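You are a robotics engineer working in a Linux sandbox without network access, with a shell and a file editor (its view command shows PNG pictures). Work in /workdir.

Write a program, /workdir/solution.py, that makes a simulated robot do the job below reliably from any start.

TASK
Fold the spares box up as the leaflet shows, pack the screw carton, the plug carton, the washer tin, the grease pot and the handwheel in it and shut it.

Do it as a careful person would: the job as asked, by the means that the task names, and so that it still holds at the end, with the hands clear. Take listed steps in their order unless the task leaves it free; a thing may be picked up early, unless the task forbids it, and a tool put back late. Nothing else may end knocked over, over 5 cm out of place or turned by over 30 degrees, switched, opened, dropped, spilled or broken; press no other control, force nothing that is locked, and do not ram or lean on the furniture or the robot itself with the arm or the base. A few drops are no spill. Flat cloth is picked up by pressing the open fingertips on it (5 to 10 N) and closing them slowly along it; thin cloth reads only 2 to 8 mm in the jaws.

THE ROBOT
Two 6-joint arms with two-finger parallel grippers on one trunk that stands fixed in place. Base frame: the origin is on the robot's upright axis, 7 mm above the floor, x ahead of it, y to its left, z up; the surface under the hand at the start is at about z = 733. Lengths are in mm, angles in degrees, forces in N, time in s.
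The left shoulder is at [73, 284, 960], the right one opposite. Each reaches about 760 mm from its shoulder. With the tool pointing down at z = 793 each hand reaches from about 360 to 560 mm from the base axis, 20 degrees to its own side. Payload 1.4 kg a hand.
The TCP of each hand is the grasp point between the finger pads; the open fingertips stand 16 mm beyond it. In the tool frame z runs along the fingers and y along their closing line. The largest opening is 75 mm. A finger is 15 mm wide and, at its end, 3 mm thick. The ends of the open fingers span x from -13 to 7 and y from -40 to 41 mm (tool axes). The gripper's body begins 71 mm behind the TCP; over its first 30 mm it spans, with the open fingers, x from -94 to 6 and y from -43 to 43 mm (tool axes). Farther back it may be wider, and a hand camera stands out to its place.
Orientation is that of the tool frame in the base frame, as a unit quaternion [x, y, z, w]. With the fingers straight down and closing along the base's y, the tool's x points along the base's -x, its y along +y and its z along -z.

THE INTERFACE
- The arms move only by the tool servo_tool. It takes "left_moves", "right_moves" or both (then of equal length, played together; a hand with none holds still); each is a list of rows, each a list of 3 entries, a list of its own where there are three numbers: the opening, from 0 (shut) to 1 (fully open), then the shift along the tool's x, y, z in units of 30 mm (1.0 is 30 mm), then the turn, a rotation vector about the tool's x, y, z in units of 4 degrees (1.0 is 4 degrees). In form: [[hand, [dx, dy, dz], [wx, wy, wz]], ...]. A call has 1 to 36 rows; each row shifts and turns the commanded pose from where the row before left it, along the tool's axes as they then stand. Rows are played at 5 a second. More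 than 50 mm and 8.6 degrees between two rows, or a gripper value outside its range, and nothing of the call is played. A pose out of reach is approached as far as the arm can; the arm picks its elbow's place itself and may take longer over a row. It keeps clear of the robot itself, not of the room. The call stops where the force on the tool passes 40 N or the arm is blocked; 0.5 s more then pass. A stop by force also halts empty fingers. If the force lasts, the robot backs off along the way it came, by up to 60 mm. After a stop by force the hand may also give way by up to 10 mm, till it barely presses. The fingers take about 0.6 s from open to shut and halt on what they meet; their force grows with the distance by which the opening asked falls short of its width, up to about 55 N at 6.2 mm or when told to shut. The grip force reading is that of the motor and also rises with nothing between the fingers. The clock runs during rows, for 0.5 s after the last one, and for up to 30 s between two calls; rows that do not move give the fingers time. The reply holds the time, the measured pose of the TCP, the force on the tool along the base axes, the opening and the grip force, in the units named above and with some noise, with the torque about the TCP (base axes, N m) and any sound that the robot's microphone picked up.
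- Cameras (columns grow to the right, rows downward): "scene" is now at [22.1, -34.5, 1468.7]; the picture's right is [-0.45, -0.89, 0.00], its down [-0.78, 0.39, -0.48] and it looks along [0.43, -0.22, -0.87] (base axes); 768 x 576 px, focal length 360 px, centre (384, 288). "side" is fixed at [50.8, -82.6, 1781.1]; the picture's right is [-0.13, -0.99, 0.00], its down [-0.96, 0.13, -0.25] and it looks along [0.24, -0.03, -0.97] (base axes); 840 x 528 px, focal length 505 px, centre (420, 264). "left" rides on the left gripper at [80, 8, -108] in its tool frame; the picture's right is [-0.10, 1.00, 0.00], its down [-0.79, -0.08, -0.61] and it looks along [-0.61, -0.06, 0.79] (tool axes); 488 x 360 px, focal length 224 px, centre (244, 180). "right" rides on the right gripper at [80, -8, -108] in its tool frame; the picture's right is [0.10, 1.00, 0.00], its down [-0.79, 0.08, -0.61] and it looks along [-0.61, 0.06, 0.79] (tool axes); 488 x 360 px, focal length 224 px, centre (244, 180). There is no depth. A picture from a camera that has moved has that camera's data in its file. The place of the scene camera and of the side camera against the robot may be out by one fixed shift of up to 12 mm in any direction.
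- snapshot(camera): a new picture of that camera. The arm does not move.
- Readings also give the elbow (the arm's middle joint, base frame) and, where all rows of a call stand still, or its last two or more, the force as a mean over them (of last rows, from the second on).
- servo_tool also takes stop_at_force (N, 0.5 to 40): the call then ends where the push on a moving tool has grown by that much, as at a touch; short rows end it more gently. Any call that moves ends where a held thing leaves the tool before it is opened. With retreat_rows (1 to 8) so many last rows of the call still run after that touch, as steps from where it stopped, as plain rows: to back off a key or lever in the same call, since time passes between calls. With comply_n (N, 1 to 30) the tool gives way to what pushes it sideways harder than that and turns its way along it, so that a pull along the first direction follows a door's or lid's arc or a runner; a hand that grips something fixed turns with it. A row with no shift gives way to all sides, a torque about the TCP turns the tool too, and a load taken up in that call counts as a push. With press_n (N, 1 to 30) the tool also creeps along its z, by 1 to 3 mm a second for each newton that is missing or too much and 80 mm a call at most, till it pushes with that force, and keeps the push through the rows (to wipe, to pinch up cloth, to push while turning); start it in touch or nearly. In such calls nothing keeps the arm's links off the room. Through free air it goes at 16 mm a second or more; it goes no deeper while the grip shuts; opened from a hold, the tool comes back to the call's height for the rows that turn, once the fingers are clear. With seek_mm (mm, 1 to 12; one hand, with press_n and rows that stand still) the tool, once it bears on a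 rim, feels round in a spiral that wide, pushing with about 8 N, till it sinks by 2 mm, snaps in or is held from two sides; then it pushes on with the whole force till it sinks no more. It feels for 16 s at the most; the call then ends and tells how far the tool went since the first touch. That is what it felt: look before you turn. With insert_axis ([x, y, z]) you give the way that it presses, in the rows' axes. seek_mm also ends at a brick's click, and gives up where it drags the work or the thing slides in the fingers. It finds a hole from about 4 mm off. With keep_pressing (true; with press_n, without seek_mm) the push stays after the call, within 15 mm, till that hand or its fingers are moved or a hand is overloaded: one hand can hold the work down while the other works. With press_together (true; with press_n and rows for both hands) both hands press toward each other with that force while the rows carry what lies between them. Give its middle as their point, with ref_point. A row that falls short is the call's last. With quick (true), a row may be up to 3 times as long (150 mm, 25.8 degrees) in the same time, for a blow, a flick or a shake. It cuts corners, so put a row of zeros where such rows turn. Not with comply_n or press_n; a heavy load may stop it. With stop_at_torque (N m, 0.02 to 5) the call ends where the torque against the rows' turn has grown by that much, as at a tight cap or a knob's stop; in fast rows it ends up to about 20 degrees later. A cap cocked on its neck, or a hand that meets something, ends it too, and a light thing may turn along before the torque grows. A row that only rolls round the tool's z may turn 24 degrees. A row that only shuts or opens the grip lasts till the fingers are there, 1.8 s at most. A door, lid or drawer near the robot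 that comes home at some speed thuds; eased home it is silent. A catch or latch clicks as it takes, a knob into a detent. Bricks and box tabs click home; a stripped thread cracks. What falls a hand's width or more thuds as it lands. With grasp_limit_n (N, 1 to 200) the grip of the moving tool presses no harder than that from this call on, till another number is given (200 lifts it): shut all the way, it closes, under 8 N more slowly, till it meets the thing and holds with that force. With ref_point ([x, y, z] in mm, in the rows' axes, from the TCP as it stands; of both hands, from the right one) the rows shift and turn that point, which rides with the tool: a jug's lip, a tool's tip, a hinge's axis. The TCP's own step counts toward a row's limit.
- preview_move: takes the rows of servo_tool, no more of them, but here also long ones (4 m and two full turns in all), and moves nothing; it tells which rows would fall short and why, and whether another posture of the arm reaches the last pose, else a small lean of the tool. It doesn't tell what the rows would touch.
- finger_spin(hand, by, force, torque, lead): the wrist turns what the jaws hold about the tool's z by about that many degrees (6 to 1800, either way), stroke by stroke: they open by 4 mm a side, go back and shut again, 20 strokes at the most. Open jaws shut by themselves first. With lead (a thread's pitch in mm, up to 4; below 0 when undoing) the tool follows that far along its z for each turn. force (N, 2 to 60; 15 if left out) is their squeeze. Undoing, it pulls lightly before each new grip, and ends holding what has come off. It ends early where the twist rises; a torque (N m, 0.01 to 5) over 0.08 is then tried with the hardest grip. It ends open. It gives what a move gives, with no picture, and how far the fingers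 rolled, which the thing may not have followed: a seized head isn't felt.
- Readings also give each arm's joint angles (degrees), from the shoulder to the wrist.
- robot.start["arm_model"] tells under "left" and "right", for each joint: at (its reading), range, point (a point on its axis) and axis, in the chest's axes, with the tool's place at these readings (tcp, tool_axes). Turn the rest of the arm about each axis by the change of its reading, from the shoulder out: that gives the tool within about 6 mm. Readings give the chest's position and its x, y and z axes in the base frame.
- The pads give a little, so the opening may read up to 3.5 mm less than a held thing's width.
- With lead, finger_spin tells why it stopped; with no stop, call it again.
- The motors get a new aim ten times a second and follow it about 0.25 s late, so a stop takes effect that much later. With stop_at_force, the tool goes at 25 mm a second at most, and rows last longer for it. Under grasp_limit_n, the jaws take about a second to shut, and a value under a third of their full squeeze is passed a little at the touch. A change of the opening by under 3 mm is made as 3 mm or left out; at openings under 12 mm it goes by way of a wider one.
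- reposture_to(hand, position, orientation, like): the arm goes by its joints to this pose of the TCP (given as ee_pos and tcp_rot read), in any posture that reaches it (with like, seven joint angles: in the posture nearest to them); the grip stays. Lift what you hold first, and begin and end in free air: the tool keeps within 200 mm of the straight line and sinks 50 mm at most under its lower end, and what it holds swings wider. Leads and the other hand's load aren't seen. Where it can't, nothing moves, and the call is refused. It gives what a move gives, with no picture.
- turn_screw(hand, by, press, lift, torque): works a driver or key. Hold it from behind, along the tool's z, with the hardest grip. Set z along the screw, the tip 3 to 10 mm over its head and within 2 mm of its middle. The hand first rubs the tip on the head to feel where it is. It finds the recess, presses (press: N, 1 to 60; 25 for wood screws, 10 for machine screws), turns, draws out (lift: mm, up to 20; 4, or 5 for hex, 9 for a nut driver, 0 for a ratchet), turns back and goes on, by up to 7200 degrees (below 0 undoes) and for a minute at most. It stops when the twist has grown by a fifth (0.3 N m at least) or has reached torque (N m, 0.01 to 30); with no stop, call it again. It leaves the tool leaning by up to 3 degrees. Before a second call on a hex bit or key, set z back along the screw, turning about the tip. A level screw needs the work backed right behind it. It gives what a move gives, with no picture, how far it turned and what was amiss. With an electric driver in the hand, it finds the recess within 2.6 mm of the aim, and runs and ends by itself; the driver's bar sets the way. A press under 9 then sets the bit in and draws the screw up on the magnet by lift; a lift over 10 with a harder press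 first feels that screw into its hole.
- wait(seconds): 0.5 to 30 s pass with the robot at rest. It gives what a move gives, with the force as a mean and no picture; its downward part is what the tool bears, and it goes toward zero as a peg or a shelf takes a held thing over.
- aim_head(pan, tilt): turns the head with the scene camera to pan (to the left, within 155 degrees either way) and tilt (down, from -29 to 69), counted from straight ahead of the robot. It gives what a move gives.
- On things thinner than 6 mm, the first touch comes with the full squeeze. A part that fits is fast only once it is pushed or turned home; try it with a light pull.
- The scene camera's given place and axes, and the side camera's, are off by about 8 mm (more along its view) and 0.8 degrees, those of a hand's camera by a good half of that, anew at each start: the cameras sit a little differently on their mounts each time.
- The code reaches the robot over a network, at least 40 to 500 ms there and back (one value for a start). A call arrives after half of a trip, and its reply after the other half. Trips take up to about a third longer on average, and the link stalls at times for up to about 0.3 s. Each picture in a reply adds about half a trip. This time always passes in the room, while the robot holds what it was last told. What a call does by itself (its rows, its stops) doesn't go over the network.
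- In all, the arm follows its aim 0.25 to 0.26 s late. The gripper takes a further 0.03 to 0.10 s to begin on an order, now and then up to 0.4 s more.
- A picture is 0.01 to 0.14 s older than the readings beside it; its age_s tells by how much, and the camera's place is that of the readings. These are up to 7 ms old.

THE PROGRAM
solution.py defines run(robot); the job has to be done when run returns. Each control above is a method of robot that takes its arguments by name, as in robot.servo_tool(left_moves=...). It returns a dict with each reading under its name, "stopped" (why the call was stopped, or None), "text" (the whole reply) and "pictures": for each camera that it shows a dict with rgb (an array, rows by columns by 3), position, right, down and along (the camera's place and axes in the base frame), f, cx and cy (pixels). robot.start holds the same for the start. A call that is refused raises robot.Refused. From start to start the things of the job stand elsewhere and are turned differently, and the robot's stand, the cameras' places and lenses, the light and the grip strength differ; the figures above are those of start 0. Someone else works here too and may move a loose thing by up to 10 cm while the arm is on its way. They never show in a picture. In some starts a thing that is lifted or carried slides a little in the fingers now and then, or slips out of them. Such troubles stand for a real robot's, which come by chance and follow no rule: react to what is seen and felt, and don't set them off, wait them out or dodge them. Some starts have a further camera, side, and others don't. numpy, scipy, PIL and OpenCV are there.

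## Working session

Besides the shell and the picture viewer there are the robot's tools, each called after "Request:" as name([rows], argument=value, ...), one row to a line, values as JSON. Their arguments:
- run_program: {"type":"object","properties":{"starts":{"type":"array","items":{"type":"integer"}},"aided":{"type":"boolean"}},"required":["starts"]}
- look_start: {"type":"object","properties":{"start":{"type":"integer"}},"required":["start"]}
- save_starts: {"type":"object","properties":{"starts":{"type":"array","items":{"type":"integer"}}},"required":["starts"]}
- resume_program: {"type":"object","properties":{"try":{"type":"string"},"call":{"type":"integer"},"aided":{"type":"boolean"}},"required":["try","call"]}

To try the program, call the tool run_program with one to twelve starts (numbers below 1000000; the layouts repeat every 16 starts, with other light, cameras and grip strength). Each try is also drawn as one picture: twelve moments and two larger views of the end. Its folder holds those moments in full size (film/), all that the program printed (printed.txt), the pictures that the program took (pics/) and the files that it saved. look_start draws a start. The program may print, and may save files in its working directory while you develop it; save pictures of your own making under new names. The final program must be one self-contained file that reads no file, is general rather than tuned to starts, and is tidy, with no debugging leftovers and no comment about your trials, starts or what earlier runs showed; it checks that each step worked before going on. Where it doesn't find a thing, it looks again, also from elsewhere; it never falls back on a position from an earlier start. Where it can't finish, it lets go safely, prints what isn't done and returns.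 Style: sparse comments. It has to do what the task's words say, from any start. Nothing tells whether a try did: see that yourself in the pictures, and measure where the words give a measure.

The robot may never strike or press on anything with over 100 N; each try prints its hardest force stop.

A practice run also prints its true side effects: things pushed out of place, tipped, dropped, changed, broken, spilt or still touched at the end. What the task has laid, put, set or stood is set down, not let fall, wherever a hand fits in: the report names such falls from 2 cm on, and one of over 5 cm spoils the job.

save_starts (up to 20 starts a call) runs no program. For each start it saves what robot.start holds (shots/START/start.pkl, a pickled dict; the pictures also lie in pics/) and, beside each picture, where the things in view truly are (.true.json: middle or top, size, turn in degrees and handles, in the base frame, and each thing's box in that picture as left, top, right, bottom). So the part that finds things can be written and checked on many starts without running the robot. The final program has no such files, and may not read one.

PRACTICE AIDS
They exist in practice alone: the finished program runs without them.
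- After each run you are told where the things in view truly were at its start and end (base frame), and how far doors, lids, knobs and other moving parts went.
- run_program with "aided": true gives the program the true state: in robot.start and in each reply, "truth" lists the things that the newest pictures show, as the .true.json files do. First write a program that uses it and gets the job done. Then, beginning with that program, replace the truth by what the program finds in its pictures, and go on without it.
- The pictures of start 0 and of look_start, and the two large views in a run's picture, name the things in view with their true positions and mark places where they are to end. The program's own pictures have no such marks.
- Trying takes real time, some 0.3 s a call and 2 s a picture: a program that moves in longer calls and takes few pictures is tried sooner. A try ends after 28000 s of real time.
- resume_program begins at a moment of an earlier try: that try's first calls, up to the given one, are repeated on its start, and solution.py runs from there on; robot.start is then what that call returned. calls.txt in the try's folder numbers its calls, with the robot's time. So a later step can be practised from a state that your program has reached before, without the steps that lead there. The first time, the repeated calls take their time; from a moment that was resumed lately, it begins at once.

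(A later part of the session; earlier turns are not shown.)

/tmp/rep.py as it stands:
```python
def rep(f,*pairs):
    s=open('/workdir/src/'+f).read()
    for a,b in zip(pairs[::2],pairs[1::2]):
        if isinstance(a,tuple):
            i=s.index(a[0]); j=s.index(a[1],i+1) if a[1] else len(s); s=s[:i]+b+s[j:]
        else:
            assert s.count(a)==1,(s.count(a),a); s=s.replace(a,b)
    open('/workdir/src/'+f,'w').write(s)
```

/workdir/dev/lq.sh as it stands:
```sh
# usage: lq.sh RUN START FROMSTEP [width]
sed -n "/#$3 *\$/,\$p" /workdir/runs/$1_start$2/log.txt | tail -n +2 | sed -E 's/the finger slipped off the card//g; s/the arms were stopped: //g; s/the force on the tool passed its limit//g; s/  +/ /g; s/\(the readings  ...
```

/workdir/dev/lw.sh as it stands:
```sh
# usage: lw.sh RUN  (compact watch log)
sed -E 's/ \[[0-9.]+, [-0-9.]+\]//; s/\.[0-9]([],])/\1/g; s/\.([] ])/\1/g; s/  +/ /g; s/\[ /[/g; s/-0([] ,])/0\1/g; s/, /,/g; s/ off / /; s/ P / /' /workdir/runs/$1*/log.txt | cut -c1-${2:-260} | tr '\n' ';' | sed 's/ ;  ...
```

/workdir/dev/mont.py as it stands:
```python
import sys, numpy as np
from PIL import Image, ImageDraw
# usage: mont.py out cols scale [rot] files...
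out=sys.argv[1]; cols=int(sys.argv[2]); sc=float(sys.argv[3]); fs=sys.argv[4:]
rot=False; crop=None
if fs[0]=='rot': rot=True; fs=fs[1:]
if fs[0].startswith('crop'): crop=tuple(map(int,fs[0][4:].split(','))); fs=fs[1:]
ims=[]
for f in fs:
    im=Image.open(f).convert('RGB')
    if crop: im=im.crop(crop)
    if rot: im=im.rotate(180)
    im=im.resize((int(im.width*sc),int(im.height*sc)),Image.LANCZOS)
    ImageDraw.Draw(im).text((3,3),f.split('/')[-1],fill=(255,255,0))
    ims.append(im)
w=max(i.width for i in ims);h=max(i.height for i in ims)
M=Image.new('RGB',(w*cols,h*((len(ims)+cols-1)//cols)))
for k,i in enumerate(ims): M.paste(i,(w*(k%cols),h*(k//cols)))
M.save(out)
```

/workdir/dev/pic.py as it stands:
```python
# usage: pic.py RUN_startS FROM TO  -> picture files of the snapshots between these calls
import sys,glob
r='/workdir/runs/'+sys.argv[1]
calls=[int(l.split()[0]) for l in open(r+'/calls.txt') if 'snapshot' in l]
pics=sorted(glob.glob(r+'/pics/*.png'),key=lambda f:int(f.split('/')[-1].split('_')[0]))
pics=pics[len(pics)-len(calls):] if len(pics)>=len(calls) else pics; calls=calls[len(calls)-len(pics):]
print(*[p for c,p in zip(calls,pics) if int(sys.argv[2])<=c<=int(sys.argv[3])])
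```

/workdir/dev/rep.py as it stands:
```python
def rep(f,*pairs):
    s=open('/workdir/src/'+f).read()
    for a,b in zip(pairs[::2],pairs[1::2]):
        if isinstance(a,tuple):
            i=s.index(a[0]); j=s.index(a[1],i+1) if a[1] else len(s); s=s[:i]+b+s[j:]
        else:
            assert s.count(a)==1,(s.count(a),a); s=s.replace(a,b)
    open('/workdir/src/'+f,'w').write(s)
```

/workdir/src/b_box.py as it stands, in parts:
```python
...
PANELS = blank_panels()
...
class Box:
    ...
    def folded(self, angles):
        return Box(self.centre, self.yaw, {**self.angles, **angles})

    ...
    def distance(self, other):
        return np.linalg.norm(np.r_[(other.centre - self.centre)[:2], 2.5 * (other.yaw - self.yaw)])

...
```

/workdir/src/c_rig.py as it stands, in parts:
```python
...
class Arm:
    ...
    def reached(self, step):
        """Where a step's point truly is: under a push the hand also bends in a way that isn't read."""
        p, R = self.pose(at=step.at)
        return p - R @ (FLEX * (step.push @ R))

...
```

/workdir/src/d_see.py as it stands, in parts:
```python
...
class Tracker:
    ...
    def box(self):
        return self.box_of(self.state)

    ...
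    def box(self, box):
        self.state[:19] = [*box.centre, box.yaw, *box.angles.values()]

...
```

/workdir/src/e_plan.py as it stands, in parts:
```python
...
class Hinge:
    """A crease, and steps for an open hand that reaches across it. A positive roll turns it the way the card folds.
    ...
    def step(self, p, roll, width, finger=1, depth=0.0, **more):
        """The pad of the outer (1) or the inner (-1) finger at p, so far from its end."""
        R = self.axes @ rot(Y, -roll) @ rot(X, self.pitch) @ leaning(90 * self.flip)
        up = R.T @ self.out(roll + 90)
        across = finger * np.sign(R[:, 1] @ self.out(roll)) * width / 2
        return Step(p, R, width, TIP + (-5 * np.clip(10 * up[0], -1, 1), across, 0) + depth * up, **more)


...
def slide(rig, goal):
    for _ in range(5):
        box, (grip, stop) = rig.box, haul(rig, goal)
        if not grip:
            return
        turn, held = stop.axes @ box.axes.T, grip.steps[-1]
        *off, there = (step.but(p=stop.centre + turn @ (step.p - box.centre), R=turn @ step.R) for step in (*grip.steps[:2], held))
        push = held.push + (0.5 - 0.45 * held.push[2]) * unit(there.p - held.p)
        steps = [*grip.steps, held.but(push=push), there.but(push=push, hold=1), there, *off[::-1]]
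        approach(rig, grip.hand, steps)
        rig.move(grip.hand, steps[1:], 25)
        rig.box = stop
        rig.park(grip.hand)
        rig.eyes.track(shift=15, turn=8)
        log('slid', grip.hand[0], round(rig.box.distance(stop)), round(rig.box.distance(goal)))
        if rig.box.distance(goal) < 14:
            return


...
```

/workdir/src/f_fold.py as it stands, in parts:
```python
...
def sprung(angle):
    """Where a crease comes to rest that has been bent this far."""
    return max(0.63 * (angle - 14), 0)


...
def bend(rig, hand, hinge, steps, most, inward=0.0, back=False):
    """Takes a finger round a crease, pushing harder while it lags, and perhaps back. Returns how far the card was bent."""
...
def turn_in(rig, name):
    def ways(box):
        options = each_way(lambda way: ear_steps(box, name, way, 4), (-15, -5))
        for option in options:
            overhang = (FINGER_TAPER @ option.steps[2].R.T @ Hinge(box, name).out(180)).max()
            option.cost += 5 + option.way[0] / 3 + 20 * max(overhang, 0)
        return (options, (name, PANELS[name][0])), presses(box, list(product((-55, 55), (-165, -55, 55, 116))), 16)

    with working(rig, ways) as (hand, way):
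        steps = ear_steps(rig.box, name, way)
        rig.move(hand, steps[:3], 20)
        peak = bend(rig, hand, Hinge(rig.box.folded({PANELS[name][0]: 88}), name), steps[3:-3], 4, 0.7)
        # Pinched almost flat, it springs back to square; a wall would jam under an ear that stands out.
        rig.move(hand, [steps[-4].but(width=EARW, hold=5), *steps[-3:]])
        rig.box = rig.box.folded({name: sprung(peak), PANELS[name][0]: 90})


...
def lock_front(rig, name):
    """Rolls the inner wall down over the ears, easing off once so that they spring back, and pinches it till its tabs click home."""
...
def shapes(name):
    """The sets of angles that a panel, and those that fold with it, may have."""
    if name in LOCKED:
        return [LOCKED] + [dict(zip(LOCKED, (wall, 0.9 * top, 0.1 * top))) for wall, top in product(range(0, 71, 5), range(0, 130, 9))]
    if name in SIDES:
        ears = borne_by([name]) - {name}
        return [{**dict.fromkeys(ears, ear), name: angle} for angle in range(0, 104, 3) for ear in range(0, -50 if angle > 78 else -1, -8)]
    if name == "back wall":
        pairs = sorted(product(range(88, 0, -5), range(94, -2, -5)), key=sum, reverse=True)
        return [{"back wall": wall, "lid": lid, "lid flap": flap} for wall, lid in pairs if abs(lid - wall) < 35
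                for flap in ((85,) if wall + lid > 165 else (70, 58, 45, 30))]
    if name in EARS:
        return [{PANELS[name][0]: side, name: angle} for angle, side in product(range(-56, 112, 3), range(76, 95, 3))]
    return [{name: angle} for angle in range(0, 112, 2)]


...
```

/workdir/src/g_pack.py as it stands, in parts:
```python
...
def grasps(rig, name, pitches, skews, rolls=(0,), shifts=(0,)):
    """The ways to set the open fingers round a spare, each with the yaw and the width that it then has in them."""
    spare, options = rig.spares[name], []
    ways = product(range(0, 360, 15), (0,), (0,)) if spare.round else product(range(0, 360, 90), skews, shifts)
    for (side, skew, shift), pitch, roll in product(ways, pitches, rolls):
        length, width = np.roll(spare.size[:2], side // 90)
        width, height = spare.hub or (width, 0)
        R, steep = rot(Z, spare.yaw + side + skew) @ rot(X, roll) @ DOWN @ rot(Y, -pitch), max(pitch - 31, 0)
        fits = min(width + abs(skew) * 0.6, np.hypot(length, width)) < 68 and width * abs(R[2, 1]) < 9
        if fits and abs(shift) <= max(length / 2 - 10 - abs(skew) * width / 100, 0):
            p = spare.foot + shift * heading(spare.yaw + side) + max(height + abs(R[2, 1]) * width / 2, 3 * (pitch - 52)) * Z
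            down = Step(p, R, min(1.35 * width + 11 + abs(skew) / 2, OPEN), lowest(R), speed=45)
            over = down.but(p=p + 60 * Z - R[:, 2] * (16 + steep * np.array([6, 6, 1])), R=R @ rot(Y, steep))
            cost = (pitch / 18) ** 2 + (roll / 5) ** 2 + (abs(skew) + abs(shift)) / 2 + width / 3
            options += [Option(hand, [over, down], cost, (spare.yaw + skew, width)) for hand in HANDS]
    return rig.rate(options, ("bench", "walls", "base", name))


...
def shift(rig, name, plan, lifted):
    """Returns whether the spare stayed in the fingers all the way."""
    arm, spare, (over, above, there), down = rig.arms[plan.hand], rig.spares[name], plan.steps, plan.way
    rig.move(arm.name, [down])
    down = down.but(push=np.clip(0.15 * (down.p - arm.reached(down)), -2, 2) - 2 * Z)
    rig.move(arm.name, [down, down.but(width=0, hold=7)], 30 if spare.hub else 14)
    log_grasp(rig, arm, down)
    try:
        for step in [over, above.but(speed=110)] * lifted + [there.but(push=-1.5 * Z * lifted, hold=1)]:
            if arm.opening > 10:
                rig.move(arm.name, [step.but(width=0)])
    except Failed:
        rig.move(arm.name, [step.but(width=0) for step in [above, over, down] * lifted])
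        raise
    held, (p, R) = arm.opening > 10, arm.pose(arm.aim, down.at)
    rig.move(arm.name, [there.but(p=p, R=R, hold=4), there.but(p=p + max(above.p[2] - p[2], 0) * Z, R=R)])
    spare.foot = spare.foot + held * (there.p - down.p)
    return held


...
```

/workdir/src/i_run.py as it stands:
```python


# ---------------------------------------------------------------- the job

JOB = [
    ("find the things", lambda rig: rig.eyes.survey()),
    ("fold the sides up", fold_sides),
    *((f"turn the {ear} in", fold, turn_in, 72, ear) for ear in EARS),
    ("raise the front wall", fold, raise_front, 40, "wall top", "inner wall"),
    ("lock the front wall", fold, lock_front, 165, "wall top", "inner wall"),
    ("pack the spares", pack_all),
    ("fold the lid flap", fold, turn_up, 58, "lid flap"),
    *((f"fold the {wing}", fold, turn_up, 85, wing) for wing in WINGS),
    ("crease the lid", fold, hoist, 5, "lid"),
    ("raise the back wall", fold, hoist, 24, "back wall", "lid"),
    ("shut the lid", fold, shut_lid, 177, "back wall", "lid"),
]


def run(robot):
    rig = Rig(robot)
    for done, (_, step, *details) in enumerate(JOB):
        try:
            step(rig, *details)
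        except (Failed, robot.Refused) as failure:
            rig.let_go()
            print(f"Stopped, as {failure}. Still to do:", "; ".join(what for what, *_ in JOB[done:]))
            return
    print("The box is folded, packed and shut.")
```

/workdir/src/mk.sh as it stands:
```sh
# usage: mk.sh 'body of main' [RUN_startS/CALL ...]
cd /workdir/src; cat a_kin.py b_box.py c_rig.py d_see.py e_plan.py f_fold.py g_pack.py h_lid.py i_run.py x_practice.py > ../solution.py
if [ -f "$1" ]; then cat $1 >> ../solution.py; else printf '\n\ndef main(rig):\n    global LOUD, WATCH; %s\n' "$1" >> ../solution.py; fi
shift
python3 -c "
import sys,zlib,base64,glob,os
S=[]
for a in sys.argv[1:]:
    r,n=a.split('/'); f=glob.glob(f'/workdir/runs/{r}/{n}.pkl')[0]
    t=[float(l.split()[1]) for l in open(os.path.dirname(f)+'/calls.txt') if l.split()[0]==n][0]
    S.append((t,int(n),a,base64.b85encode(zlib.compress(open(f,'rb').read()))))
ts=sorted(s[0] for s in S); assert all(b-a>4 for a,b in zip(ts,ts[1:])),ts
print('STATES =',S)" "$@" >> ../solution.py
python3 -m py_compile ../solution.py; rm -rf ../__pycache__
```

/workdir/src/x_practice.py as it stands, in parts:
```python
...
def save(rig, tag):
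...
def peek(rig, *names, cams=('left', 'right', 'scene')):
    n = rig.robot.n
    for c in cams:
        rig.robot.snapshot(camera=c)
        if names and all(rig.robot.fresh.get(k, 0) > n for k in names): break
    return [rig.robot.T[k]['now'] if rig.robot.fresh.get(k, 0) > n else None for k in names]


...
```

```bash
cd /workdir/dev; python3 - <<'E'
from rep import rep
rep('f_fold.py','Pinched almost flat','Pinched flat','width=EARW','width=0','''        peak = bend(rig, hand, Hinge(rig.box.folded({PANELS''','''        bend(rig, hand, Hinge(rig.box.folded({PANELS''','{name: sprung(peak), PANELS[name][0]: 90}','{name: 89, PANELS[name][0]: 90}','range(-56, 112, 3), range(76','range(-58, 90, 3), range(76')
rep('i_run.py','turn_in, 72,','turn_in, 80,')
E
cd ..; sh dev/lq.sh 133 1 7 1800; grep ' h ' runs/133_start1/spots.txt | head -12;  sh dev/lq.sh 133 15 0 330 | head -9
```

```text
<p@726> place -150->-31 380,-20,60 slid r 17 17 slid r 18 18 slid r 19 19 slid r 19 19 slid r 20 20 plan-27 r | screw carton lookr 1 held lift 4.0 | plug carton lookr 1 held lift 6.0 | grease pot lookr 1 held lift 8.0 | washer tin lookr 2 held draw 219.0 lookr 5 held lift 4.0 | handwheel lookr 2 unseen LOST draw 450.0 FAILED the handwheel could not be moved | handwheel FAILED the handwheel could not be moved | handwheel FAILED the handwheel could not be moved | handwheel FAILED the handwheel could not be moved | handwheel FAILED the handwheel could not be moved | handwheel FAILED the handwheel could not be moved | handwheel FAILED the handwheel could not be moved | handwheel FAILED the handwheel could not be moved <err@890> ERR Failed('not packed: handwheel') ['job:2179', 'pack_all:1914'] 

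9 h scene -4.0 -2.0 984 47 712.0 -34.0
50 h scene -2.0 -0.0 993 47 712.0 -34.0
52 h scene -1.0 -0.0 993 47 712.0 -34.0
135 h scene -3.0 1.0 991 47 712.0 -34.0
300 h scene -2.0 0.0 991 47 712.0 -34.0
488 h scene -3.0 0.0 991 47 712.0 -34.0
541 h scene -2.0 0.0 992 47 712.0 -34.0
595 h scene -0.0 -1.0 993 47 712.0 -34.0
728 h scene 1.0 0.0 993 47 712.0 -34.0
849 h right 3.0 -1.0 294 33 712.0 -34.0
858 h scene -1.0 -1.0 1049 44 791.0 -42.0
862 h scene -1.0 -1.0 1049 44 791.0 -42.0
<rs@49> plan-35 l (-50, -1, -30) -60,-50 peak49,2N peak149,6N g -1/0/-0,-1/-3/-3,80/81/81 peak156,10N g -1/-1/-1,-1/-3/-2,83/84/85 peak162,12N g -1/-1/-1,-1/-3/-2,83/84/84 peak170,12N g -1/-1/-1,-1/-3/-3,84/84/85 g -1/-2/-1,-1/-1/-1,84/83/83 => [-6 -6] 0 rs84/83 
<rs@180> place -53->-47 280,80,49 slid l 2 2 plan-53 l (-50, -1, -30) -60,-50 peak147,6N g -1/0/-0,-1/2/2,84/84/84 peak152,7N g -1/1/1,-1/2/1,84/84/85 peak159,12N g -3/-2/-2,-3/-4/-4,84/84/84 peak166,13N g -3/-3/-3,-3/-4/-4,84/84/84 g -3/-4/-4,-3/-2/-2,84/83/84 => [-6 -5] 0 rs84/84 
<rs@302> place -53->-43 300,100,59 slid l 3 3 plan-40 l (-50, -1, -9) -60,-50 peak148,6N g -5/-5/-5,-3/-6/-6,85/84/85 peak152,7N g -8/-10/-9,-3/-10/-10,86/85/86 peak155,8N g -11/-12/-12,-3/-12/-12,87/86/87 peak157,10N g -15/-15/-15,-3/-17/-17,88/88/88 g -15/-15/-15,-15/-15/-15,88/87/88 => [-7 -5] 1 rs88/88 
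<ls@417> place -55->-52 340,100,69 plan-55 r (50, -1, 9) 60,-50 peak52,3N [" would meet the robot's body; short by 4.0"] FAILED out of reach Dr Dl g 0/0/1,0/0/-1,23/22/23 => [-7 -5] 0 ls23/23 
<ls@458> place -54->-58 340,100,69 plan-54 r (50, -1, 9) 60,-50 [" would meet the robot's body; short by 4.0"] FAILED out of reach Dr Dl g 0/2/2,0/10/11,23/21/22 => [-7 -4] 0 ls23/22 lbe0/11 
<ls@490> place -65->-58 360,80,69 aside plug carton lookr 1 held lift 4.0 slid l 4 4 plan-28 r (50, 1, -20) 60,-50 peak147,8N g -3/-3/-3,-3/-4/-4,82/84/84 peak150,11N g -4/-2/-2,-4/-2/-2,83/83/83 slip 151 [19.2 1.1 5.1] FAILED g -4/-3/-4,-4/-4/-4,83/82/83 => [-8 -4] 0 ls83/83 
<ls@603> place -69->-70 360,80,67 plan-69 r (50, 1, 9) 60,0 peak140,7N g -4/-2/-2,-4/-2/-2,83/83/83 peak162,14N g -38/-40/-39,-4/-42/-42,92/92/91 g -38/-39/-39,-38/-3/-3,92/91/92 => [-7 -4] 0 ls92/92 lbe-38/-3 #1 
<lfe@672> plan-22 r (-5, 1, -10) 55,55 peak159,1N g 92/92/93,81/82/82 => [-8 -5] 0 lfe81/82 lbe-38/-3 #2 
<rfe@712> place -150->-53 340,60,37 aside washer tin lookr 1 held lift 7.0 slid l 8 8 plan-22 l (-5, -1, -10) -55,-165 slip 0 [19.2 -1.1 6.7] FAILED g 88/87/87,2/1/1 => [-8 -5] 0 lbe-38/-3 rfe2/1 
```

```bash
cd /workdir/dev; cat dall.sh; ls *.py | tr '\n' ' '; cat dry.py 2>/dev/null; cd ../src; sh mk.sh 'WATCH=("lid",); job(rig, 7, 8)' 133_start1/726; cd ../dev; (time sh dall.sh 0 1 2 3 4 5 6 7 8 9 10 11 12 13 14 15) > /tmp/dall.txt 2>&1 &
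```

```text
cd /workdir/dev; export OMP_NUM_THREADS=1 OPENBLAS_NUM_THREADS=1
echo "$@" | tr ' ' '\n' | xargs -P2 -I{} sh -c 'python3 dry.py {} > /tmp/dry{}.txt 2>&1'
for n in "$@"; do sed -E 's/peak[0-9]+,-?[0-9]N //g; s/\([-0-9, ]+\) //g; s/slid . 0 0 //g; s/slid . 0 /hop/g; s/7[45]\.[0-9] //g; s/#[0-9]+ //; s/^[0-9]+s //; s/place [-0-9inf]+->[-0-9]+ />/; s/plan(-[0-9]+) (.) +[-0-9,]* /\1\2 /g; s/FAILED the hands cannot get at the box//; s/(screw|plug|washer|grease) //g; s/\[.*\]//' /tmp/dry$n.txt | tr '\n' ' ' | cut -c1-520; echo; done
P.py S.py d1.py d2.py draw.py dry.py e1.py e_lift.py g1.py g2.py g3.py gd.py gf.py gg.py gl.py gs.py gt.py gz.py hw.py kin.py lf.py lf2.py lib0.py lim.py mont.py ov.py pic.py rep.py rig0.py t1.py t10.py t2.py t3.py t4.py t5.py t6.py t7.py t8.py t8b.py t9.py u1.py u2.py u3.py u4.py ut.py v1.py v2.py v3.py v4.py vis0.py w1.py import P,sys
P.blind()
a,b=int(P.os.environ.get("FROM",0)),int(P.os.environ.get("TO",14))
for n in map(int,sys.argv[1:]):
    rig=P.at(n,a) if a else P.scene(n); print(f'== {n}',end='')
    try:
        for k in range(a,b): P.keep(rig,n,k); _,f,*args=P.JOB[k+1]; f(rig,*args)
        P.keep(rig,n,b)
    except P.Failed as e: print('ERR',e)
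```

Request:
resume_program(try="133_start1", call=726, aided=true)

```text
start 1: the program ran to its end; ended at 1931 s after 143 calls; force stops 0; side effects: none; picture: runs/139_start1/film.png
truly, at the start (base frame, mm): spares box middle [330.0, 161.0, 736.0], turned 40.0 degrees; screw carton middle [421.0, -96.0, 745.0], turned -42.0 degrees; spares box inside top [329.0, 163.0, 737.0], turned 40.0 degrees; plug carton middle [535.0, -1.0, 745.0], turned 167.0 degrees; washer tin middle [616.0, 31.0, 744.0], turned 161.0 degrees; grease pot middle [578.0, -118.0, 746.0], turned -61.0 degrees; handwheel middle [712.0, -34.0, 746.0], turned -94.0 degrees; spares box left side middle [233.0, 81.0, 736.0], turned to 0.0 degrees (shut 90.0, open 0.0); spares box left front ear middle [308.0, -10.0, 736.0], turned to -0.0 degrees (shut 90.0, open 0.0); spares box back wall middle [255.0, 251.0, 736.0], turned to -0.0 degrees (shut 90.0, open 0.0); spares box left back ear middle [159.0, 170.0, 736.0], turned to 0.0 degrees (shut 90.0, open 0.0); spares box front wall middle [404.0, 72.0, 736.0], turned to -0.0 degrees (shut 90.0, open 0.0); spares box wall top middle [422.0, 51.0, 736.0], turned to -0.0 degrees (shut 90.0, open 0.0); spares box right side middle [427.0, 242.0, 736.0], turned to 0.0 degrees (shut 90.0, open 0.0); leaflet middle [451.0, 390.0, 881.0], turned -50.0 degrees; spares box inner wall middle [439.0, 30.0, 736.0], turned to 0.0 degrees (shut 90.0, open 0.0)
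truly, at the end (base frame, mm): spares box middle [425.0, -19.0, 736.0], turned 30.0 degrees; screw carton middle [469.0, -24.0, 748.0], turned 1.0 degrees; spares box inside top [424.0, -17.0, 737.0], turned 30.0 degrees; plug carton middle [398.0, -67.0, 748.0], turned -150.0 degrees; washer tin middle [389.0, 28.0, 747.0], turned -142.0 degrees; grease pot middle [445.0, 35.0, 749.0], turned -61.0 degrees; handwheel middle [361.0, -15.0, 749.0], turned -107.0 degrees; spares box left back ear middle [316.0, 22.0, 760.0], turned to 85.6 degrees (shut 90.0, open 0.0); spares box left side middle [337.0, -70.0, 760.0], turned to 90.7 degrees (shut 90.0, open 0.0); spares box back wall middle [366.0, 82.0, 736.0], turned to 0.0 degrees (shut 90.0, open 0.0); spares box left front ear middle [407.0, -131.0, 760.0], turned to 89.6 degrees (shut 90.0, open 0.0); spares box wall top middle [469.0, -95.0, 785.0], turned to 79.8 degrees (shut 90.0, open 0.0); spares box inner wall middle [468.0, -92.0, 762.0], turned to 99.2 degrees (shut 90.0, open 0.0); spares box front wall middle [471.0, -98.0, 760.0], turned to 89.5 degrees (shut 90.0, open 0.0); spares box right back ear middle [442.0, 99.0, 760.0], turned to 80.9 degrees (shut 90.0, open 0.0); spares box right side middle [512.0, 33.0, 760.0], turned to 90.2 degrees (shut 90.0, open 0.0)
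truly, parts that move: spares box left side turns from 90 (shut) to 0 (open) degrees: 0 at the start, 0 to 151 on the way, 90.7 at the end; spares box left front ear turns from 90 (shut) to 0 (open) degrees: -0 at the start, -43.1 to 156.4 on the way, 89.6 at the end; spares box back wall turns from 90 (shut) to 0 (open) degrees: -0 at the start, -0.3 to 0.3 on the way, 0 at the end; spares box left back ear turns from 90 (shut) to 0 (open) degrees: 0 at the start, -22.3 to 158.8 on the way, 85.6 at the end; spares box front wall turns from 90 (shut) to 0 (open) degrees: -0 at the start, -0.9 to 90.5 on the way, 89.5 at the end; spares box wall top turns from 90 (shut) to 0 (open) degrees: -0 at the start, -0.2 to 98.6 on the way, 79.8 at the end; spares box right side turns from 90 (shut) to 0 (open) degrees: 0 at the start, 0 to 159.9 on the way, 90.2 at the end; spares box inner wall turns from 90 (shut) to 0 (open) degrees: 0 at the start, 0 to 108.3 on the way, 99.2 at the end
```

```bash
cd /workdir; cat runs/139_start1/log.txt | tr -s ' '; echo; cat /tmp/dall.txt; sed -n '846,858p' runs/133_start1/calls.txt | tr '\n' ';'; python3 dev/mont.py v/a.png 3 1 $(python3 dev/pic.py 133_start1 849 849) $(python3 dev/pic.py 133_start1 745 765 | tr ' ' '\n' | grep -v scene | head -2)
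```

```text
#7 
1365s <p@726> place -150->-31 420,-20,30 slid r 3 3 plan-28 r | screw carton lookr 1 grasp 22 [ 474. -191. 734.5] [-1. -0. 2.] 43.2 held lift 5.0 | plug carton lookr 1 grasp 22 [ 561.8 -206.5 734.4] [-2. -1. 1.] 38.9 held lift 4.0 | grease pot lookr 2 grasp 31 [ 570.1 -118.7 734.4] [-1. 1. 1.] 38.9 held lift 8.0 | washer tin lookl 18 grasp 48 [594.9 18.6 738.8] [-0. 4. 5.] 44.9 held draw 200.0 lookl 8 grasp 31 [580.5 51.6 734.3] [1. 4. 8.] 44.6 held lift 22.0 lookr 1 grasp 12 [365.5 38.6 737.5] [-1. -2. 1.] 45.1 held lift 6.0 | handwheel lookr 1 grasp 55 [706.3 -34.9 750.6] [-4. 1. -1.] 0.0 unseen LOST draw 368.0 lookr 1 grasp 59 [718.5 -25. 750.5] [-2. 0. -1.] 34.1 held draw 275.0 lookr 2 grasp 31 [617.2 -84.8 746.4] [1. 0. 4.] 20.6 held lift 3.0 
END <end@869> 
== 0 rs >350,210,-4 -45l  ls >400,180,-34 -24l  lfe >440,100,-14 -25l  rfe -42r  lbe -24l  rbe >360,160,-14 -25l  wt -26r  wt -25r -4l -4l -25r  p >400,-20,-4 -27r | carton -31 | pot -28 | carton -26 | tin -26 | handwheel -15  lf >420,20,16 -61l  rlw >420,20,26 -44l  llw >340,-100,-24 -54l  l -9l  bw -10l  bw >380,-160,6 -5r lag  

== 1 rs >290,120,40 -37l  ls >340,180,50 -39r  lfe -18r  rfe >340,160,40 -24l  lbe >420,-100,10 aside carton -23 aside carton -22 -36l  rbe >420,-100,20 -50l  wt >360,20,30 aside carton -27 aside carton draw -25 -22r  wt -21r -4l -4l -21r  p -43r | carton draw -31 | pot -32 | carton -30 | tin -58 | handwheel draw -15  lf >440,-140,10 place -79->-39 520,-160,40 -53l  rlw -34l  llw >580,20,60 -31r  l -9l  bw >540,-20,80 -24l  bw >520,-20,40 -12r lag  

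== 2 ls -33r  rs >360,140,39 -49l  lfe -25r  rfe -42l  lbe >420,140,9 -30l  rbe >360,200,29 -30l  wt >300,160,19 -24r  wt -27r -4l -24l -27r  p >320,80,-21 -32r | pot -17 | carton -24 | carton -28 | tin -27 | handwheel -12  lf >460,-80,19 -43l  rlw >500,-140,59 -38l  llw >580,-200,49 -24r  l -6l  bw >460,-120,-1 -15l  bw >400,-200,-1 -6r lag  

== 3 ls >350,120,67 aside carton -16 -12r  rs -40l  lfe -20r  rfe -34l  lbe >500,60,97 aside handwheel -13 -42r  rbe -27l  wt >320,140,67 -54l  wt >320,160,27 -25r -4l -8l -25r  p >340,60,57 -27r | handwheel -9 | carton -26 | carton -49 | pot -31 | tin draw -39  lf >560,-120,47 -45l  rlw -30l  llw >580,-20,47 -31r  l -10l  bw >500,40,37 -19l  bw >480,-60,37 -8r lag  

== 4 rs -37l  ls >320,120,70 -31r  lfe -20r  rfe >340,80,60 -51l  lbe >420,20,40 aside carton -41 aside carton -16 -44r  rbe -30l  wt >340,40,30 aside carton -36 aside carton -52 -25r  wt -26r -4l -5l -26r  p >400,-40,30 -27r | handwheel -9 | carton -39 | carton -42 | pot -35 | tin draw -48  lf >580,-140,50 -46l  rlw -29l  llw >580,-40,50 -30r  l -6l  bw >440,0,30 -17l  bw -29r lag  

== 5 rs -25l  ls >400,180,70 -68r  lfe >340,180,30 -18r  rfe -23l  lbe >440,140,50 aside handwheel -8 -38r  rbe -29l  wt >320,180,70 -43l  wt >340,140,20 -25r -4l -5l -25r  p >400,60,60 -27r | handwheel -9 | pot -21 | carton -34 | tin -56 | carton draw -43  lf >580,40,60 -35l  rlw -19l  llw >560,-20,40 -42r  l -9l  bw >500,-20,20 -14l  bw >480,-20,60 -13r lag  

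== 6 rs -22l  ls >360,80,61 -28r  lfe -21r  rfe -40l  lbe >420,100,51 -40r  rbe >340,60,51 -35l  wt >340,40,31 -29r  wt -25r -4l -5l -25r  p >380,0,31 -27r | carton -27 | carton -24 | tin -24 | pot -42 | handwheel draw -14  lf >580,-180,41 -55l  rlw >540,-100,61 -19l  llw >580,-220,31 -39r  l -5l  bw >440,-80,11 -15l  bw >440,-80,51 -6r lag  

== 7 ls >360,170,42 -31r  rs >340,120,52 -33l  lfe -19r  rfe -23l  lbe >440,140,82 aside carton -24 aside tin -21 -36r  rbe -30l  wt >320,140,32 aside tin draw CANNOT PACK -29r  wt -30r -4l -6l -30r  p >360,60,52 -27r | carton -27 | tin -35 | carton -29 | handwheel -29 | pot draw -30  lf >580,-20,52 -36l  rlw -34l  llw -30r  l -9l  bw >480,-40,12 -13l  bw >460,-40,52 -10r lag  

== 8 ls >380,100,49 aside carton -16 aside tin -19 aside pot -25 -16r  rs >380,60,69 -63l  lfe -20r  rfe -28l  lbe >420,120,69 aside pot -18 -44r  rbe -33l  wt >300,160,69 -47l  wt >360,40,29 -22r -4l -4l -22r  p -35r | tin -22 | carton -29 | pot -24 | carton -42 | handwheel draw -11  lf >580,-140,39 -52l  rlw >580,-20,89 -12l  llw >580,-20,49 -28r  l -10l  bw >440,-20,29 -19l  bw -15r lag  

== 9 ls >360,60,56 aside carton -16 aside carton -48 -14r  rs >360,20,56 -66l  lfe -19r  rfe >360,20,56 -27l  lbe >480,40,66 aside carton -34 -38r  rbe -34l  wt >320,60,36 aside carton -22 -36r  wt -31r -4l -5l -31r  p >360,0,46 -27r | tin -23 | carton -31 | carton -24 | pot -24 | handwheel draw -16  lf >540,-180,36 place -70->-59 540,-140,36 -58l  rlw >580,-80,66 -19l  llw -37r  l -6l  bw >460,0,36 -26l  bw -13r lag  

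== 10 rs >300,70,45 -26l  ls >340,100,55 -39r  lfe -20r  rfe -36l  lbe >420,60,65 aside tin -24 -51r  rbe -33l  wt >300,120,65 -45l  wt >340,40,35 -22r -4l -5l -22r  p >360,60,65 -27r | tin -21 | handwheel -9 | pot draw -21 | carton draw -45 | carton draw -30  lf >540,-120,45 -54l  rlw -43l  llw -36r  l -6l  bw >400,-40,25 -19l  bw -12r lag  

== 11 rs -29l  ls >400,40,58 -28r  lfe -20r  rfe >340,60,38 -27l  lbe >400,40,58 -52r  rbe -34l  wt >320,-20,28 -24r  wt -24r -4l -8l -24r  p -33r | handwheel -9 | pot -21 | tin draw -34 | carton -37 | carton draw -34  lf >580,-160,48 -49l  rlw >580,-160,88 -21l  llw >580,-180,48 -24r  l -6l  bw >400,-100,18 -19l  bw -10r lag  

== 12 rs -28l  ls >360,40,54 -31r  lfe -19r  rfe -39l  lbe >420,40,44 -40r  rbe >340,-20,44 -36l  wt -27r  wt -21r -4l -5l -21r  p -33r | carton -26 | tin -20 | pot -20 | handwheel draw -12 | carton draw -34  lf >520,-200,34 place -71->-54 580,-220,44 -57l  rlw >540,-140,64 -18l  llw >580,-60,84 -26r  l -17l  bw >460,0,34 -23l  bw -15r lag  

== 13 ls >360,80,55 -48r  rs >340,60,45 aside carton -18 -40l  lfe -19r  rfe -27l  lbe >420,80,55 aside handwheel -15 -45r  rbe >380,80,55 -34l  wt >320,140,65 -50l  wt >380,0,35 aside handwheel -11 -23r -4l -4l -23r  p -27r | carton -27 | handwheel -10 | carton -29 | tin -48 | pot draw -33  lf >500,-120,35 -56l  rlw -45l  llw >580,-100,55 -27r  l -6l  bw >580,-20,85 -27r  bw >560,-40,45 -13r lag  

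== 14 rs -37l  ls >420,100,50 -33r  lfe -18r  rfe >320,120,30 -23l  lbe >420,100,40 -42r  rbe >340,20,50 -34l  wt >360,60,30 -27r  wt -26r -4l -4l -26r  p -41r | pot -18 | carton draw -26 | tin -28 | carton draw -48 | handwheel draw -14  lf >580,-120,50 -45l  rlw -28l  llw -27r  l -6l  bw >520,-20,30 -22l  bw >460,-100,30 -6r lag  

== 15 rs -34l  ls >320,120,69 -31r  lfe -20r  rfe >320,100,69 -33l  lbe >460,60,49 aside carton draw -16 aside tin -16 -38r  rbe >460,20,49 -26l  wt >320,140,59 -53l  wt >340,120,49 -37r -4l -5l -37r  p >380,60,69 -27r | tin -24 | carton -24 | pot -37 | handwheel draw -16 | carton draw -32  lf >580,-140,49 -46l  rlw -33l  llw >580,-40,49 -30r  l -6l  bw >460,-80,19 -16l  bw >460,-100,59 -6r lag  


real	16m15.846s
user	29m59.111s
sys	0m12.207s
846 1936.3 s snapshot;847 1939.8 s servo_tool;848 1941.1 s wait;849 1941.4 s snapshot;850 1943.3 s servo_tool;851 1944.6 s wait;852 1944.9 s snapshot;853 1949.2 s servo_tool;854 1953.2 s servo_tool;855 1956.4 s servo_tool;856 1961.3 s servo_tool;857 1962.6 s wait;858 1963.0 s snapshot;
```

View /workdir/v/a.png

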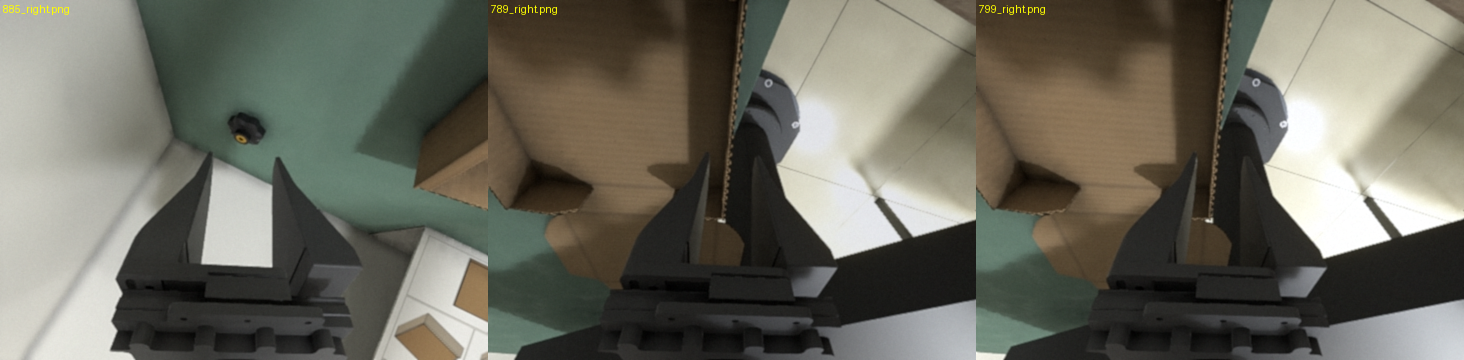

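```bash
cd /workdir; grep ' h ' runs/139_start1/spots.txt; python3 - <<'E'
import glob,numpy as np
from PIL import Image
fs=sorted(glob.glob('/workdir/runs/139_start1/pics/*_right.png'))[-9:]
print([f.split('/')[-1] for f in fs])
ims=[np.clip(np.array(Image.open(f).convert('RGB').crop((184,90,304,210)).resize((300,300),Image.BICUBIC))*1.8,0,255).astype('uint8') for f in fs]
Image.fromarray(np.hstack([ims[i] for i in (0,1,3,4,6,7)])).save('/workdir/v/a.png')
E
```

```text
728 h scene 1.0 0.0 993 47 712.0 -34.0
831 h right 2.0 -1.0 294 34 712.0 -34.0
841 h scene 2.0 -1.0 1001 47 723.0 -23.0
844 h right 0.0 -2.0 318 31 723.0 -23.0
854 h right -6.0 1.0 169 27 627.0 -82.0
857 h right -5.0 1.0 207 47 627.0 -82.0
869 h right -0.0 1.0 200 48 361.0 -15.0
['889_right.png', '892_right.png', '898_right.png', '905_right.png', '911_right.png', '915_right.png', '918_right.png', '924_right.png', '930_right.png']
```

View /workdir/v/a.png

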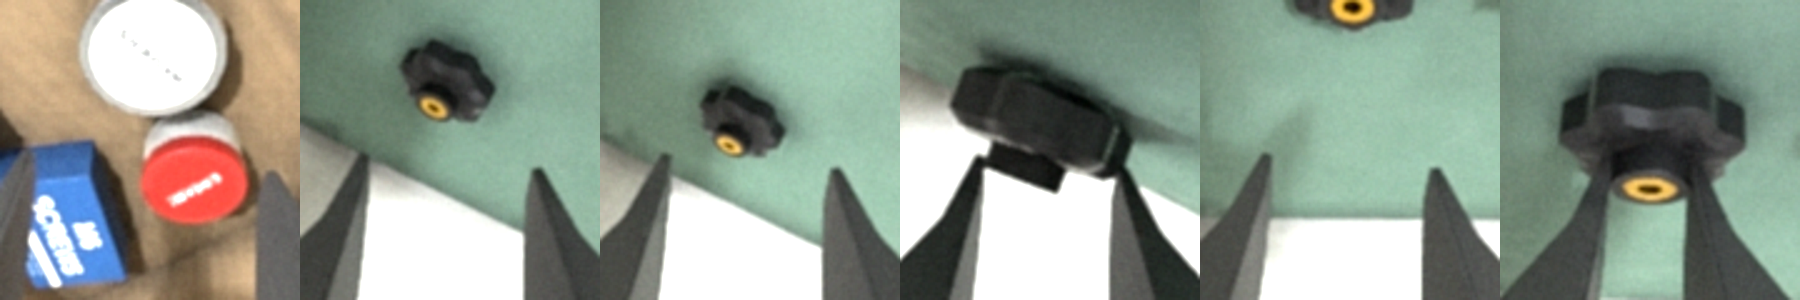

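```bash
cd /workdir/dev; python3 - <<'E'
from rep import rep
rep('g_pack.py','''        width, height = spare.hub or (width, 0)
''','''        top = spare.hub or (width, 0)
        width, height = (width, 0) if roll or pitch > 35 else top
''','< 68 and width * abs(R[2, 1]) < 9','< 68 and top[0] * abs(R[2, 1]) < 9','30 if spare.hub else 14','30 if down.width < 50 else 14')
rep('e_plan.py','if rig.box.distance(goal) < 14:','if rig.box.distance(goal) < 14 or rig.box.distance(box) < 5:')
E
cd ../src; sh mk.sh 'job(rig, 5)' 138_start14/459
```

```text
(no output)
```

Request:
resume_program(try="138_start14", call=459, aided=true)

```text
start 14: the program ran to its end; ended at 1371 s after 191 calls; force stops 1, the hardest at 40 N; side effects: none; picture: runs/140_start14/film.png
truly, at the start (base frame, mm): spares box middle [344.0, 95.0, 737.0], turned 30.0 degrees; screw carton middle [582.0, -260.0, 747.0], turned -131.0 degrees; spares box inside top [344.0, 96.0, 739.0], turned 30.0 degrees; plug carton middle [658.0, 85.0, 747.0], turned 91.0 degrees; washer tin middle [559.0, -90.0, 746.0], turned 14.0 degrees; grease pot middle [501.0, -149.0, 748.0], turned -111.0 degrees; handwheel middle [724.0, -137.0, 748.0], turned 79.0 degrees; spares box back wall middle [287.0, 196.0, 737.0], turned to -0.0 degrees (shut 90.0, open 0.0); spares box left side middle [235.0, 32.0, 737.0], turned to 0.0 degrees (shut 90.0, open 0.0); spares box front wall middle [402.0, -6.0, 737.0], turned to -0.0 degrees (shut 90.0, open 0.0); spares box left back ear middle [178.0, 133.0, 737.0], turned to 0.0 degrees (shut 90.0, open 0.0); spares box right side middle [454.0, 157.0, 737.0], turned to 0.0 degrees (shut 90.0, open 0.0); spares box wall top middle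 [416.0, -31.0, 737.0], turned to -0.0 degrees (shut 90.0, open 0.0); spares box left front ear middle [293.0, -70.0, 737.0], turned to -0.0 degrees (shut 90.0, open 0.0); spares box right back ear middle [397.0, 257.0, 737.0], turned to 0.0 degrees (shut 90.0, open 0.0); spares box inner wall middle [429.0, -55.0, 737.0], turned to 0.0 degrees (shut 90.0, open 0.0)
truly, at the end (base frame, mm): spares box middle [428.0, -173.0, 70.0], turned -73.0 degrees; screw carton middle [582.0, -260.0, 747.0], turned -131.0 degrees; spares box inside top [427.0, -173.0, 68.0], turned -73.0 degrees; plug carton middle [658.0, 85.0, 747.0], turned 91.0 degrees; washer tin middle [559.0, -90.0, 746.0], turned 14.0 degrees; grease pot middle [501.0, -149.0, 748.0], turned -111.0 degrees; handwheel middle [724.0, -137.0, 748.0], turned 79.0 degrees; leaflet middle [493.0, 331.0, 883.0], turned -51.0 degrees
truly, parts that move: spares box back wall turns from 90 (shut) to 0 (open) degrees: -0 at the start, -0.2 to 1.8 on the way, 1.5 at the end; spares box left side turns from 90 (shut) to 0 (open) degrees: 0 at the start, 0 to 92.4 on the way, 89.6 at the end; spares box front wall turns from 90 (shut) to 0 (open) degrees: -0 at the start, -5.6 to 91.9 on the way, 63.7 at the end; spares box left back ear turns from 90 (shut) to 0 (open) degrees: 0 at the start, -38.7 to 158.6 on the way, 87.8 at the end; spares box right side turns from 90 (shut) to 0 (open) degrees: 0 at the start, 0 to 107.9 on the way, 85.9 at the end; spares box wall top turns from 90 (shut) to 0 (open) degrees: -0 at the start, -0.2 to 106 on the way, 7 at the end; spares box left front ear turns from 90 (shut) to 0 (open) degrees: -0 at the start, -38.6 to 158.5 on the way, 88.6 at the end; spares box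 right back ear turns from 90 (shut) to 0 (open) degrees: 0 at the start, -13.4 to 159.3 on the way, 87.5 at the end
ERR Failed('the box is not to be seen') ['job:2182', 'fold:1749', 'inspect:1139']
```

```bash
cd /workdir; sh dev/lq.sh 140 14 5 420
```

```text
<wt@459> place -150->-32 320,60,18 slid l 3 3 plan-26 r (20, 1, 9) 25,50 peak81,-2N g 24/25/25,52/45/44,1/9/9 => [-1 -3] -1 wt52/44 iw1/9 lbe89/99 rbe89/85 #6 
<wt@511> plan-20 r (20, 1, 0) 25,50 plan-4 l (0, -1, -10) plan-9 l (50, 1, 10) plan-21 r (20, 1, 0) 25,50 FAILED something is in the fingers' way g 24/24/24,62/57/56,1/10/9 => [-1 -2] 0 wt62/56 iw1/9 lbe89/99 rbe89/85 
<wt@571> plan-20 r (20, 1, 0) 25,50 plan-4 l (0, -1, -10) plan-9 l (50, 1, 10) plan-21 r (20, 1, 0) 25,50 [608 STOP stopped in row 1 (right hand): the held thing left the tool; the comma] [624 STOP stopped in row 3 (left hand): a] [] FAILED stopped in row 3 (left hand): at 40 N  Dr Dl [635 thud] GLOST [0, 0, 0, 0, 0, 0, 0, 0, 0] [21, 22, 24, 23, 21, 27, 25, 26] g 64/4/4,7/23/23,-3/6/6 UNSURE 24 [ 0 34.8 90.6] GLOST [
```

```bash
cd /workdir/src; sh mk.sh 'WATCH=("front wall","wall top","inner wall","left front ear","right front ear","left side","right side"); lock_front(rig,"wall top")' 140_start14/511; sed -n '604,626p' ../runs/140_start14/calls.txt | cut -c1-40 | tr '\n' ';'
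```

```text
604 1242.7 s servo_tool;605 1243.6 s servo_tool;606 1244.5 s servo_tool;607 1246.1 s servo_tool;608 1247.7 s servo_tool;609 1249.4 s servo_tool;610 1251.4 s servo_tool;611 1252.3 s servo_tool;612 1253.2 s servo_tool;613 1254.3 s servo_tool;614 1255.2 s servo_tool;615 1256.1 s servo_tool;616 1257.2 s servo_tool;617 1258.3 s servo_tool;618 1259.2 s servo_tool;619 1260.3 s servo_tool;620 1261.3 s servo_tool;621 1262.5 s servo_tool;622 1263.6 s servo_tool;623 1265.2 s servo_tool;624 1266.3 s servo_tool;625 1270.3 s servo_tool;626 1271.3 s reposture_to;
```

Request:
resume_program(try="140_start14", call=511, aided=true)

```text
start 14: the program ran to its end; ended at 1171 s after 96 calls; force stops 0; side effects: none; picture: runs/141_start14/film.png
truly, at the start (base frame, mm): spares box middle [344.0, 95.0, 737.0], turned 30.0 degrees; screw carton middle [582.0, -260.0, 747.0], turned -131.0 degrees; spares box inside top [344.0, 96.0, 739.0], turned 30.0 degrees; plug carton middle [658.0, 85.0, 747.0], turned 91.0 degrees; washer tin middle [559.0, -90.0, 746.0], turned 14.0 degrees; grease pot middle [501.0, -149.0, 748.0], turned -111.0 degrees; handwheel middle [724.0, -137.0, 748.0], turned 79.0 degrees; spares box back wall middle [287.0, 196.0, 737.0], turned to -0.0 degrees (shut 90.0, open 0.0); spares box left side middle [235.0, 32.0, 737.0], turned to 0.0 degrees (shut 90.0, open 0.0); spares box front wall middle [402.0, -6.0, 737.0], turned to -0.0 degrees (shut 90.0, open 0.0); spares box left back ear middle [178.0, 133.0, 737.0], turned to 0.0 degrees (shut 90.0, open 0.0); spares box right side middle [454.0, 157.0, 737.0], turned to 0.0 degrees (shut 90.0, open 0.0); spares box wall top middle [416.0, -31.0, 737.0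], turned to -0.0 degrees (shut 90.0, open 0.0); spares box left front ear middle [293.0, -70.0, 737.0], turned to -0.0 degrees (shut 90.0, open 0.0); spares box right back ear middle [397.0, 257.0, 737.0], turned to 0.0 degrees (shut 90.0, open 0.0); spares box inner wall middle [429.0, -55.0, 737.0], turned to 0.0 degrees (shut 90.0, open 0.0)
truly, at the end (base frame, mm): spares box middle [332.0, 61.0, 737.0], turned 19.0 degrees; screw carton middle [582.0, -260.0, 747.0], turned -131.0 degrees; spares box inside top [331.0, 63.0, 739.0], turned 19.0 degrees; plug carton middle [658.0, 85.0, 747.0], turned 91.0 degrees; washer tin middle [559.0, -90.0, 746.0], turned 14.0 degrees; grease pot middle [501.0, -149.0, 748.0], turned -111.0 degrees; handwheel middle [724.0, -137.0, 748.0], turned 79.0 degrees; spares box back wall middle [293.0, 171.0, 737.0], turned to 0.0 degrees (shut 90.0, open 0.0); spares box right back ear middle [372.0, 169.0, 762.0], turned to 88.8 degrees (shut 90.0, open 0.0); spares box left back ear middle [233.0, 120.0, 762.0], turned to 89.1 degrees (shut 90.0, open 0.0); spares box right side middle [428.0, 95.0, 762.0], turned to 90.0 degrees (shut 90.0, open 0.0); spares box left side middle [236.0, 27.0, 762.0], turned to 90.5 degrees (shut 90.0, open 0.0); spares box lid middle [256.0, 275.0, 737.0], turned to -0.0 degrees (shut 90.0, open 0.0); spares box wall top middle [361.0, -22.0, 787.0], turned to 79.6 degrees (shut 90.0, open 0.0); spares box inner wall middle [360.0, -19.0, 764.0], turned to 99.4 degrees (shut 90.0, open 0.0); spares box front wall middle [362.0, -26.0, 762.0], turned to 89.5 degrees (shut 90.0, open 0.0)
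truly, parts that move: spares box back wall turns from 90 (shut) to 0 (open) degrees: -0 at the start, -0 to -0 on the way, 0 at the end; spares box left side turns from 90 (shut) to 0 (open) degrees: 0 at the start, 0 to 90.9 on the way, 90.5 at the end; spares box front wall turns from 90 (shut) to 0 (open) degrees: -0 at the start, -0 to 90.6 on the way, 89.5 at the end; spares box left back ear turns from 90 (shut) to 0 (open) degrees: 0 at the start, 0 to 89.2 on the way, 89.1 at the end; spares box right side turns from 90 (shut) to 0 (open) degrees: 0 at the start, 0 to 90.2 on the way, 90 at the end; spares box wall top turns from 90 (shut) to 0 (open) degrees: -0 at the start, -0 to 98.6 on the way, 79.6 at the end; spares box left front ear turns from 90 (shut) to 0 (open) degrees: -0 at the start, -0 to 90.1 on the way, 89.6 at the end; spares box right back ear turns from 90 (shut) to 0 (open) degrees: 0 at the start, 0 to 88.9 on the way, 88.8 at the end
```

```bash
cd /workdir; sh dev/lw.sh 141; python3 dev/mont.py v/a.png 3 1 $(ls runs/141_start14/pics/*_right.png | tail -2) $(ls runs/141_start14/pics/*_left.png | tail -1)
```

```text
plan-20 r (20,1,0) 25,50 plan-4 l (0,-1,-10) plan-9 l (50,1,10) plan-21 r (20,1,0) 25,50;[24,63,2,88,88,None,87] [2 -5 -2] [0 2 0];[36,64,2,88,88,None,87] [2 -1 2] [0 2 -1];[50,67,2,88,88,None,87] [-2 -1 0] [0 1 0];[59,77,4,88,88,None,87] [-2 -5 -2] [0 2 -1];[67,90,6,88,88,None,87] [-1 -1 5] [0 3 -3];[85,84,5,89,91,None,87] [0 2 3] [0 3 -3];[90,87,5,90,96,None,89] [0 -2 -2] [0 3 -3];[90,79,4,90,92,None,88] [1 -3 4] [0 3 0];[90,90,6,90,91,None,89] [0 -1 0] [0 2 -6];[90,97,10,90,90,None,90] [0 -1 -1] [0 2 -5];[90,98,14,90,90,None,90] [0 -2 -5] [0 2 -6];[90,98,28,90,90,None,90] [0 -2 -5] [0 2 -8];[90,98,49,90,90,None,90] [0 -2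 2] [0 2 -9];[90,98,58,90,90,None,90] [-1 -2 0] [0 1 -7] 15.4 15.8 16.6 17.4 [600 click,click] 17.8 18.6 19.0 20.3 ;
```

View /workdir/v/a.png

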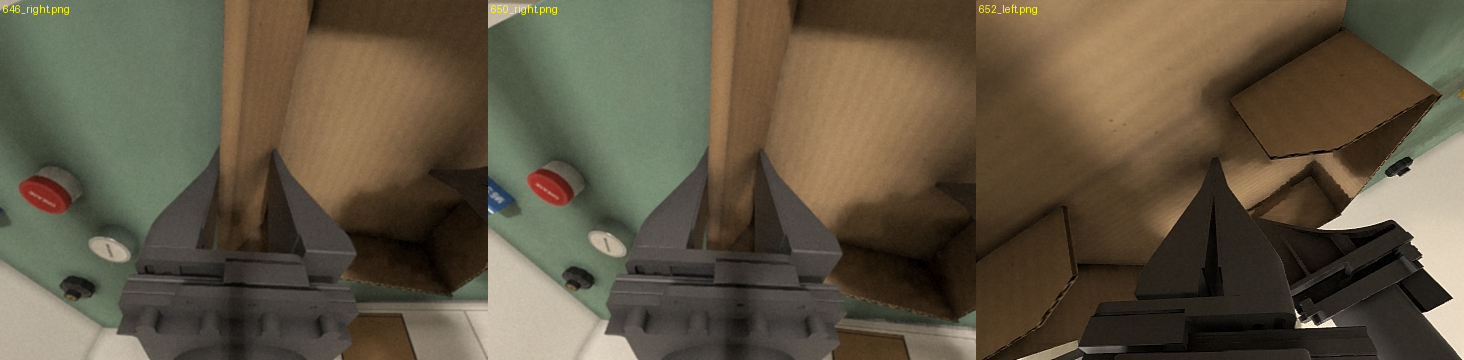

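```bash
cd /workdir/src; cat > ../exp/e5.py <<'E'
def log_step(rig, hand, step, off):
    h = Hinge(rig.box, 'front wall'); a = rig.arms[hand]
    print(((step.p - h.origin) @ h.axes)[::2].round(), ((a.reached(step) - h.origin) @ h.axes)[::2].round(), (step.push @ h.axes)[::2].round(), round(step.width), round(a.opening), end='; ')
def main(rig):
    try: lock_front(rig, 'wall top')
    finally: print(peek(rig, "front wall","wall top","inner wall","left front ear","right front ear","left side","right side", cams=('right','left','scene')))
E
sh mk.sh ../exp/e5.py 140_start14/511
```

```text
(no output)
```

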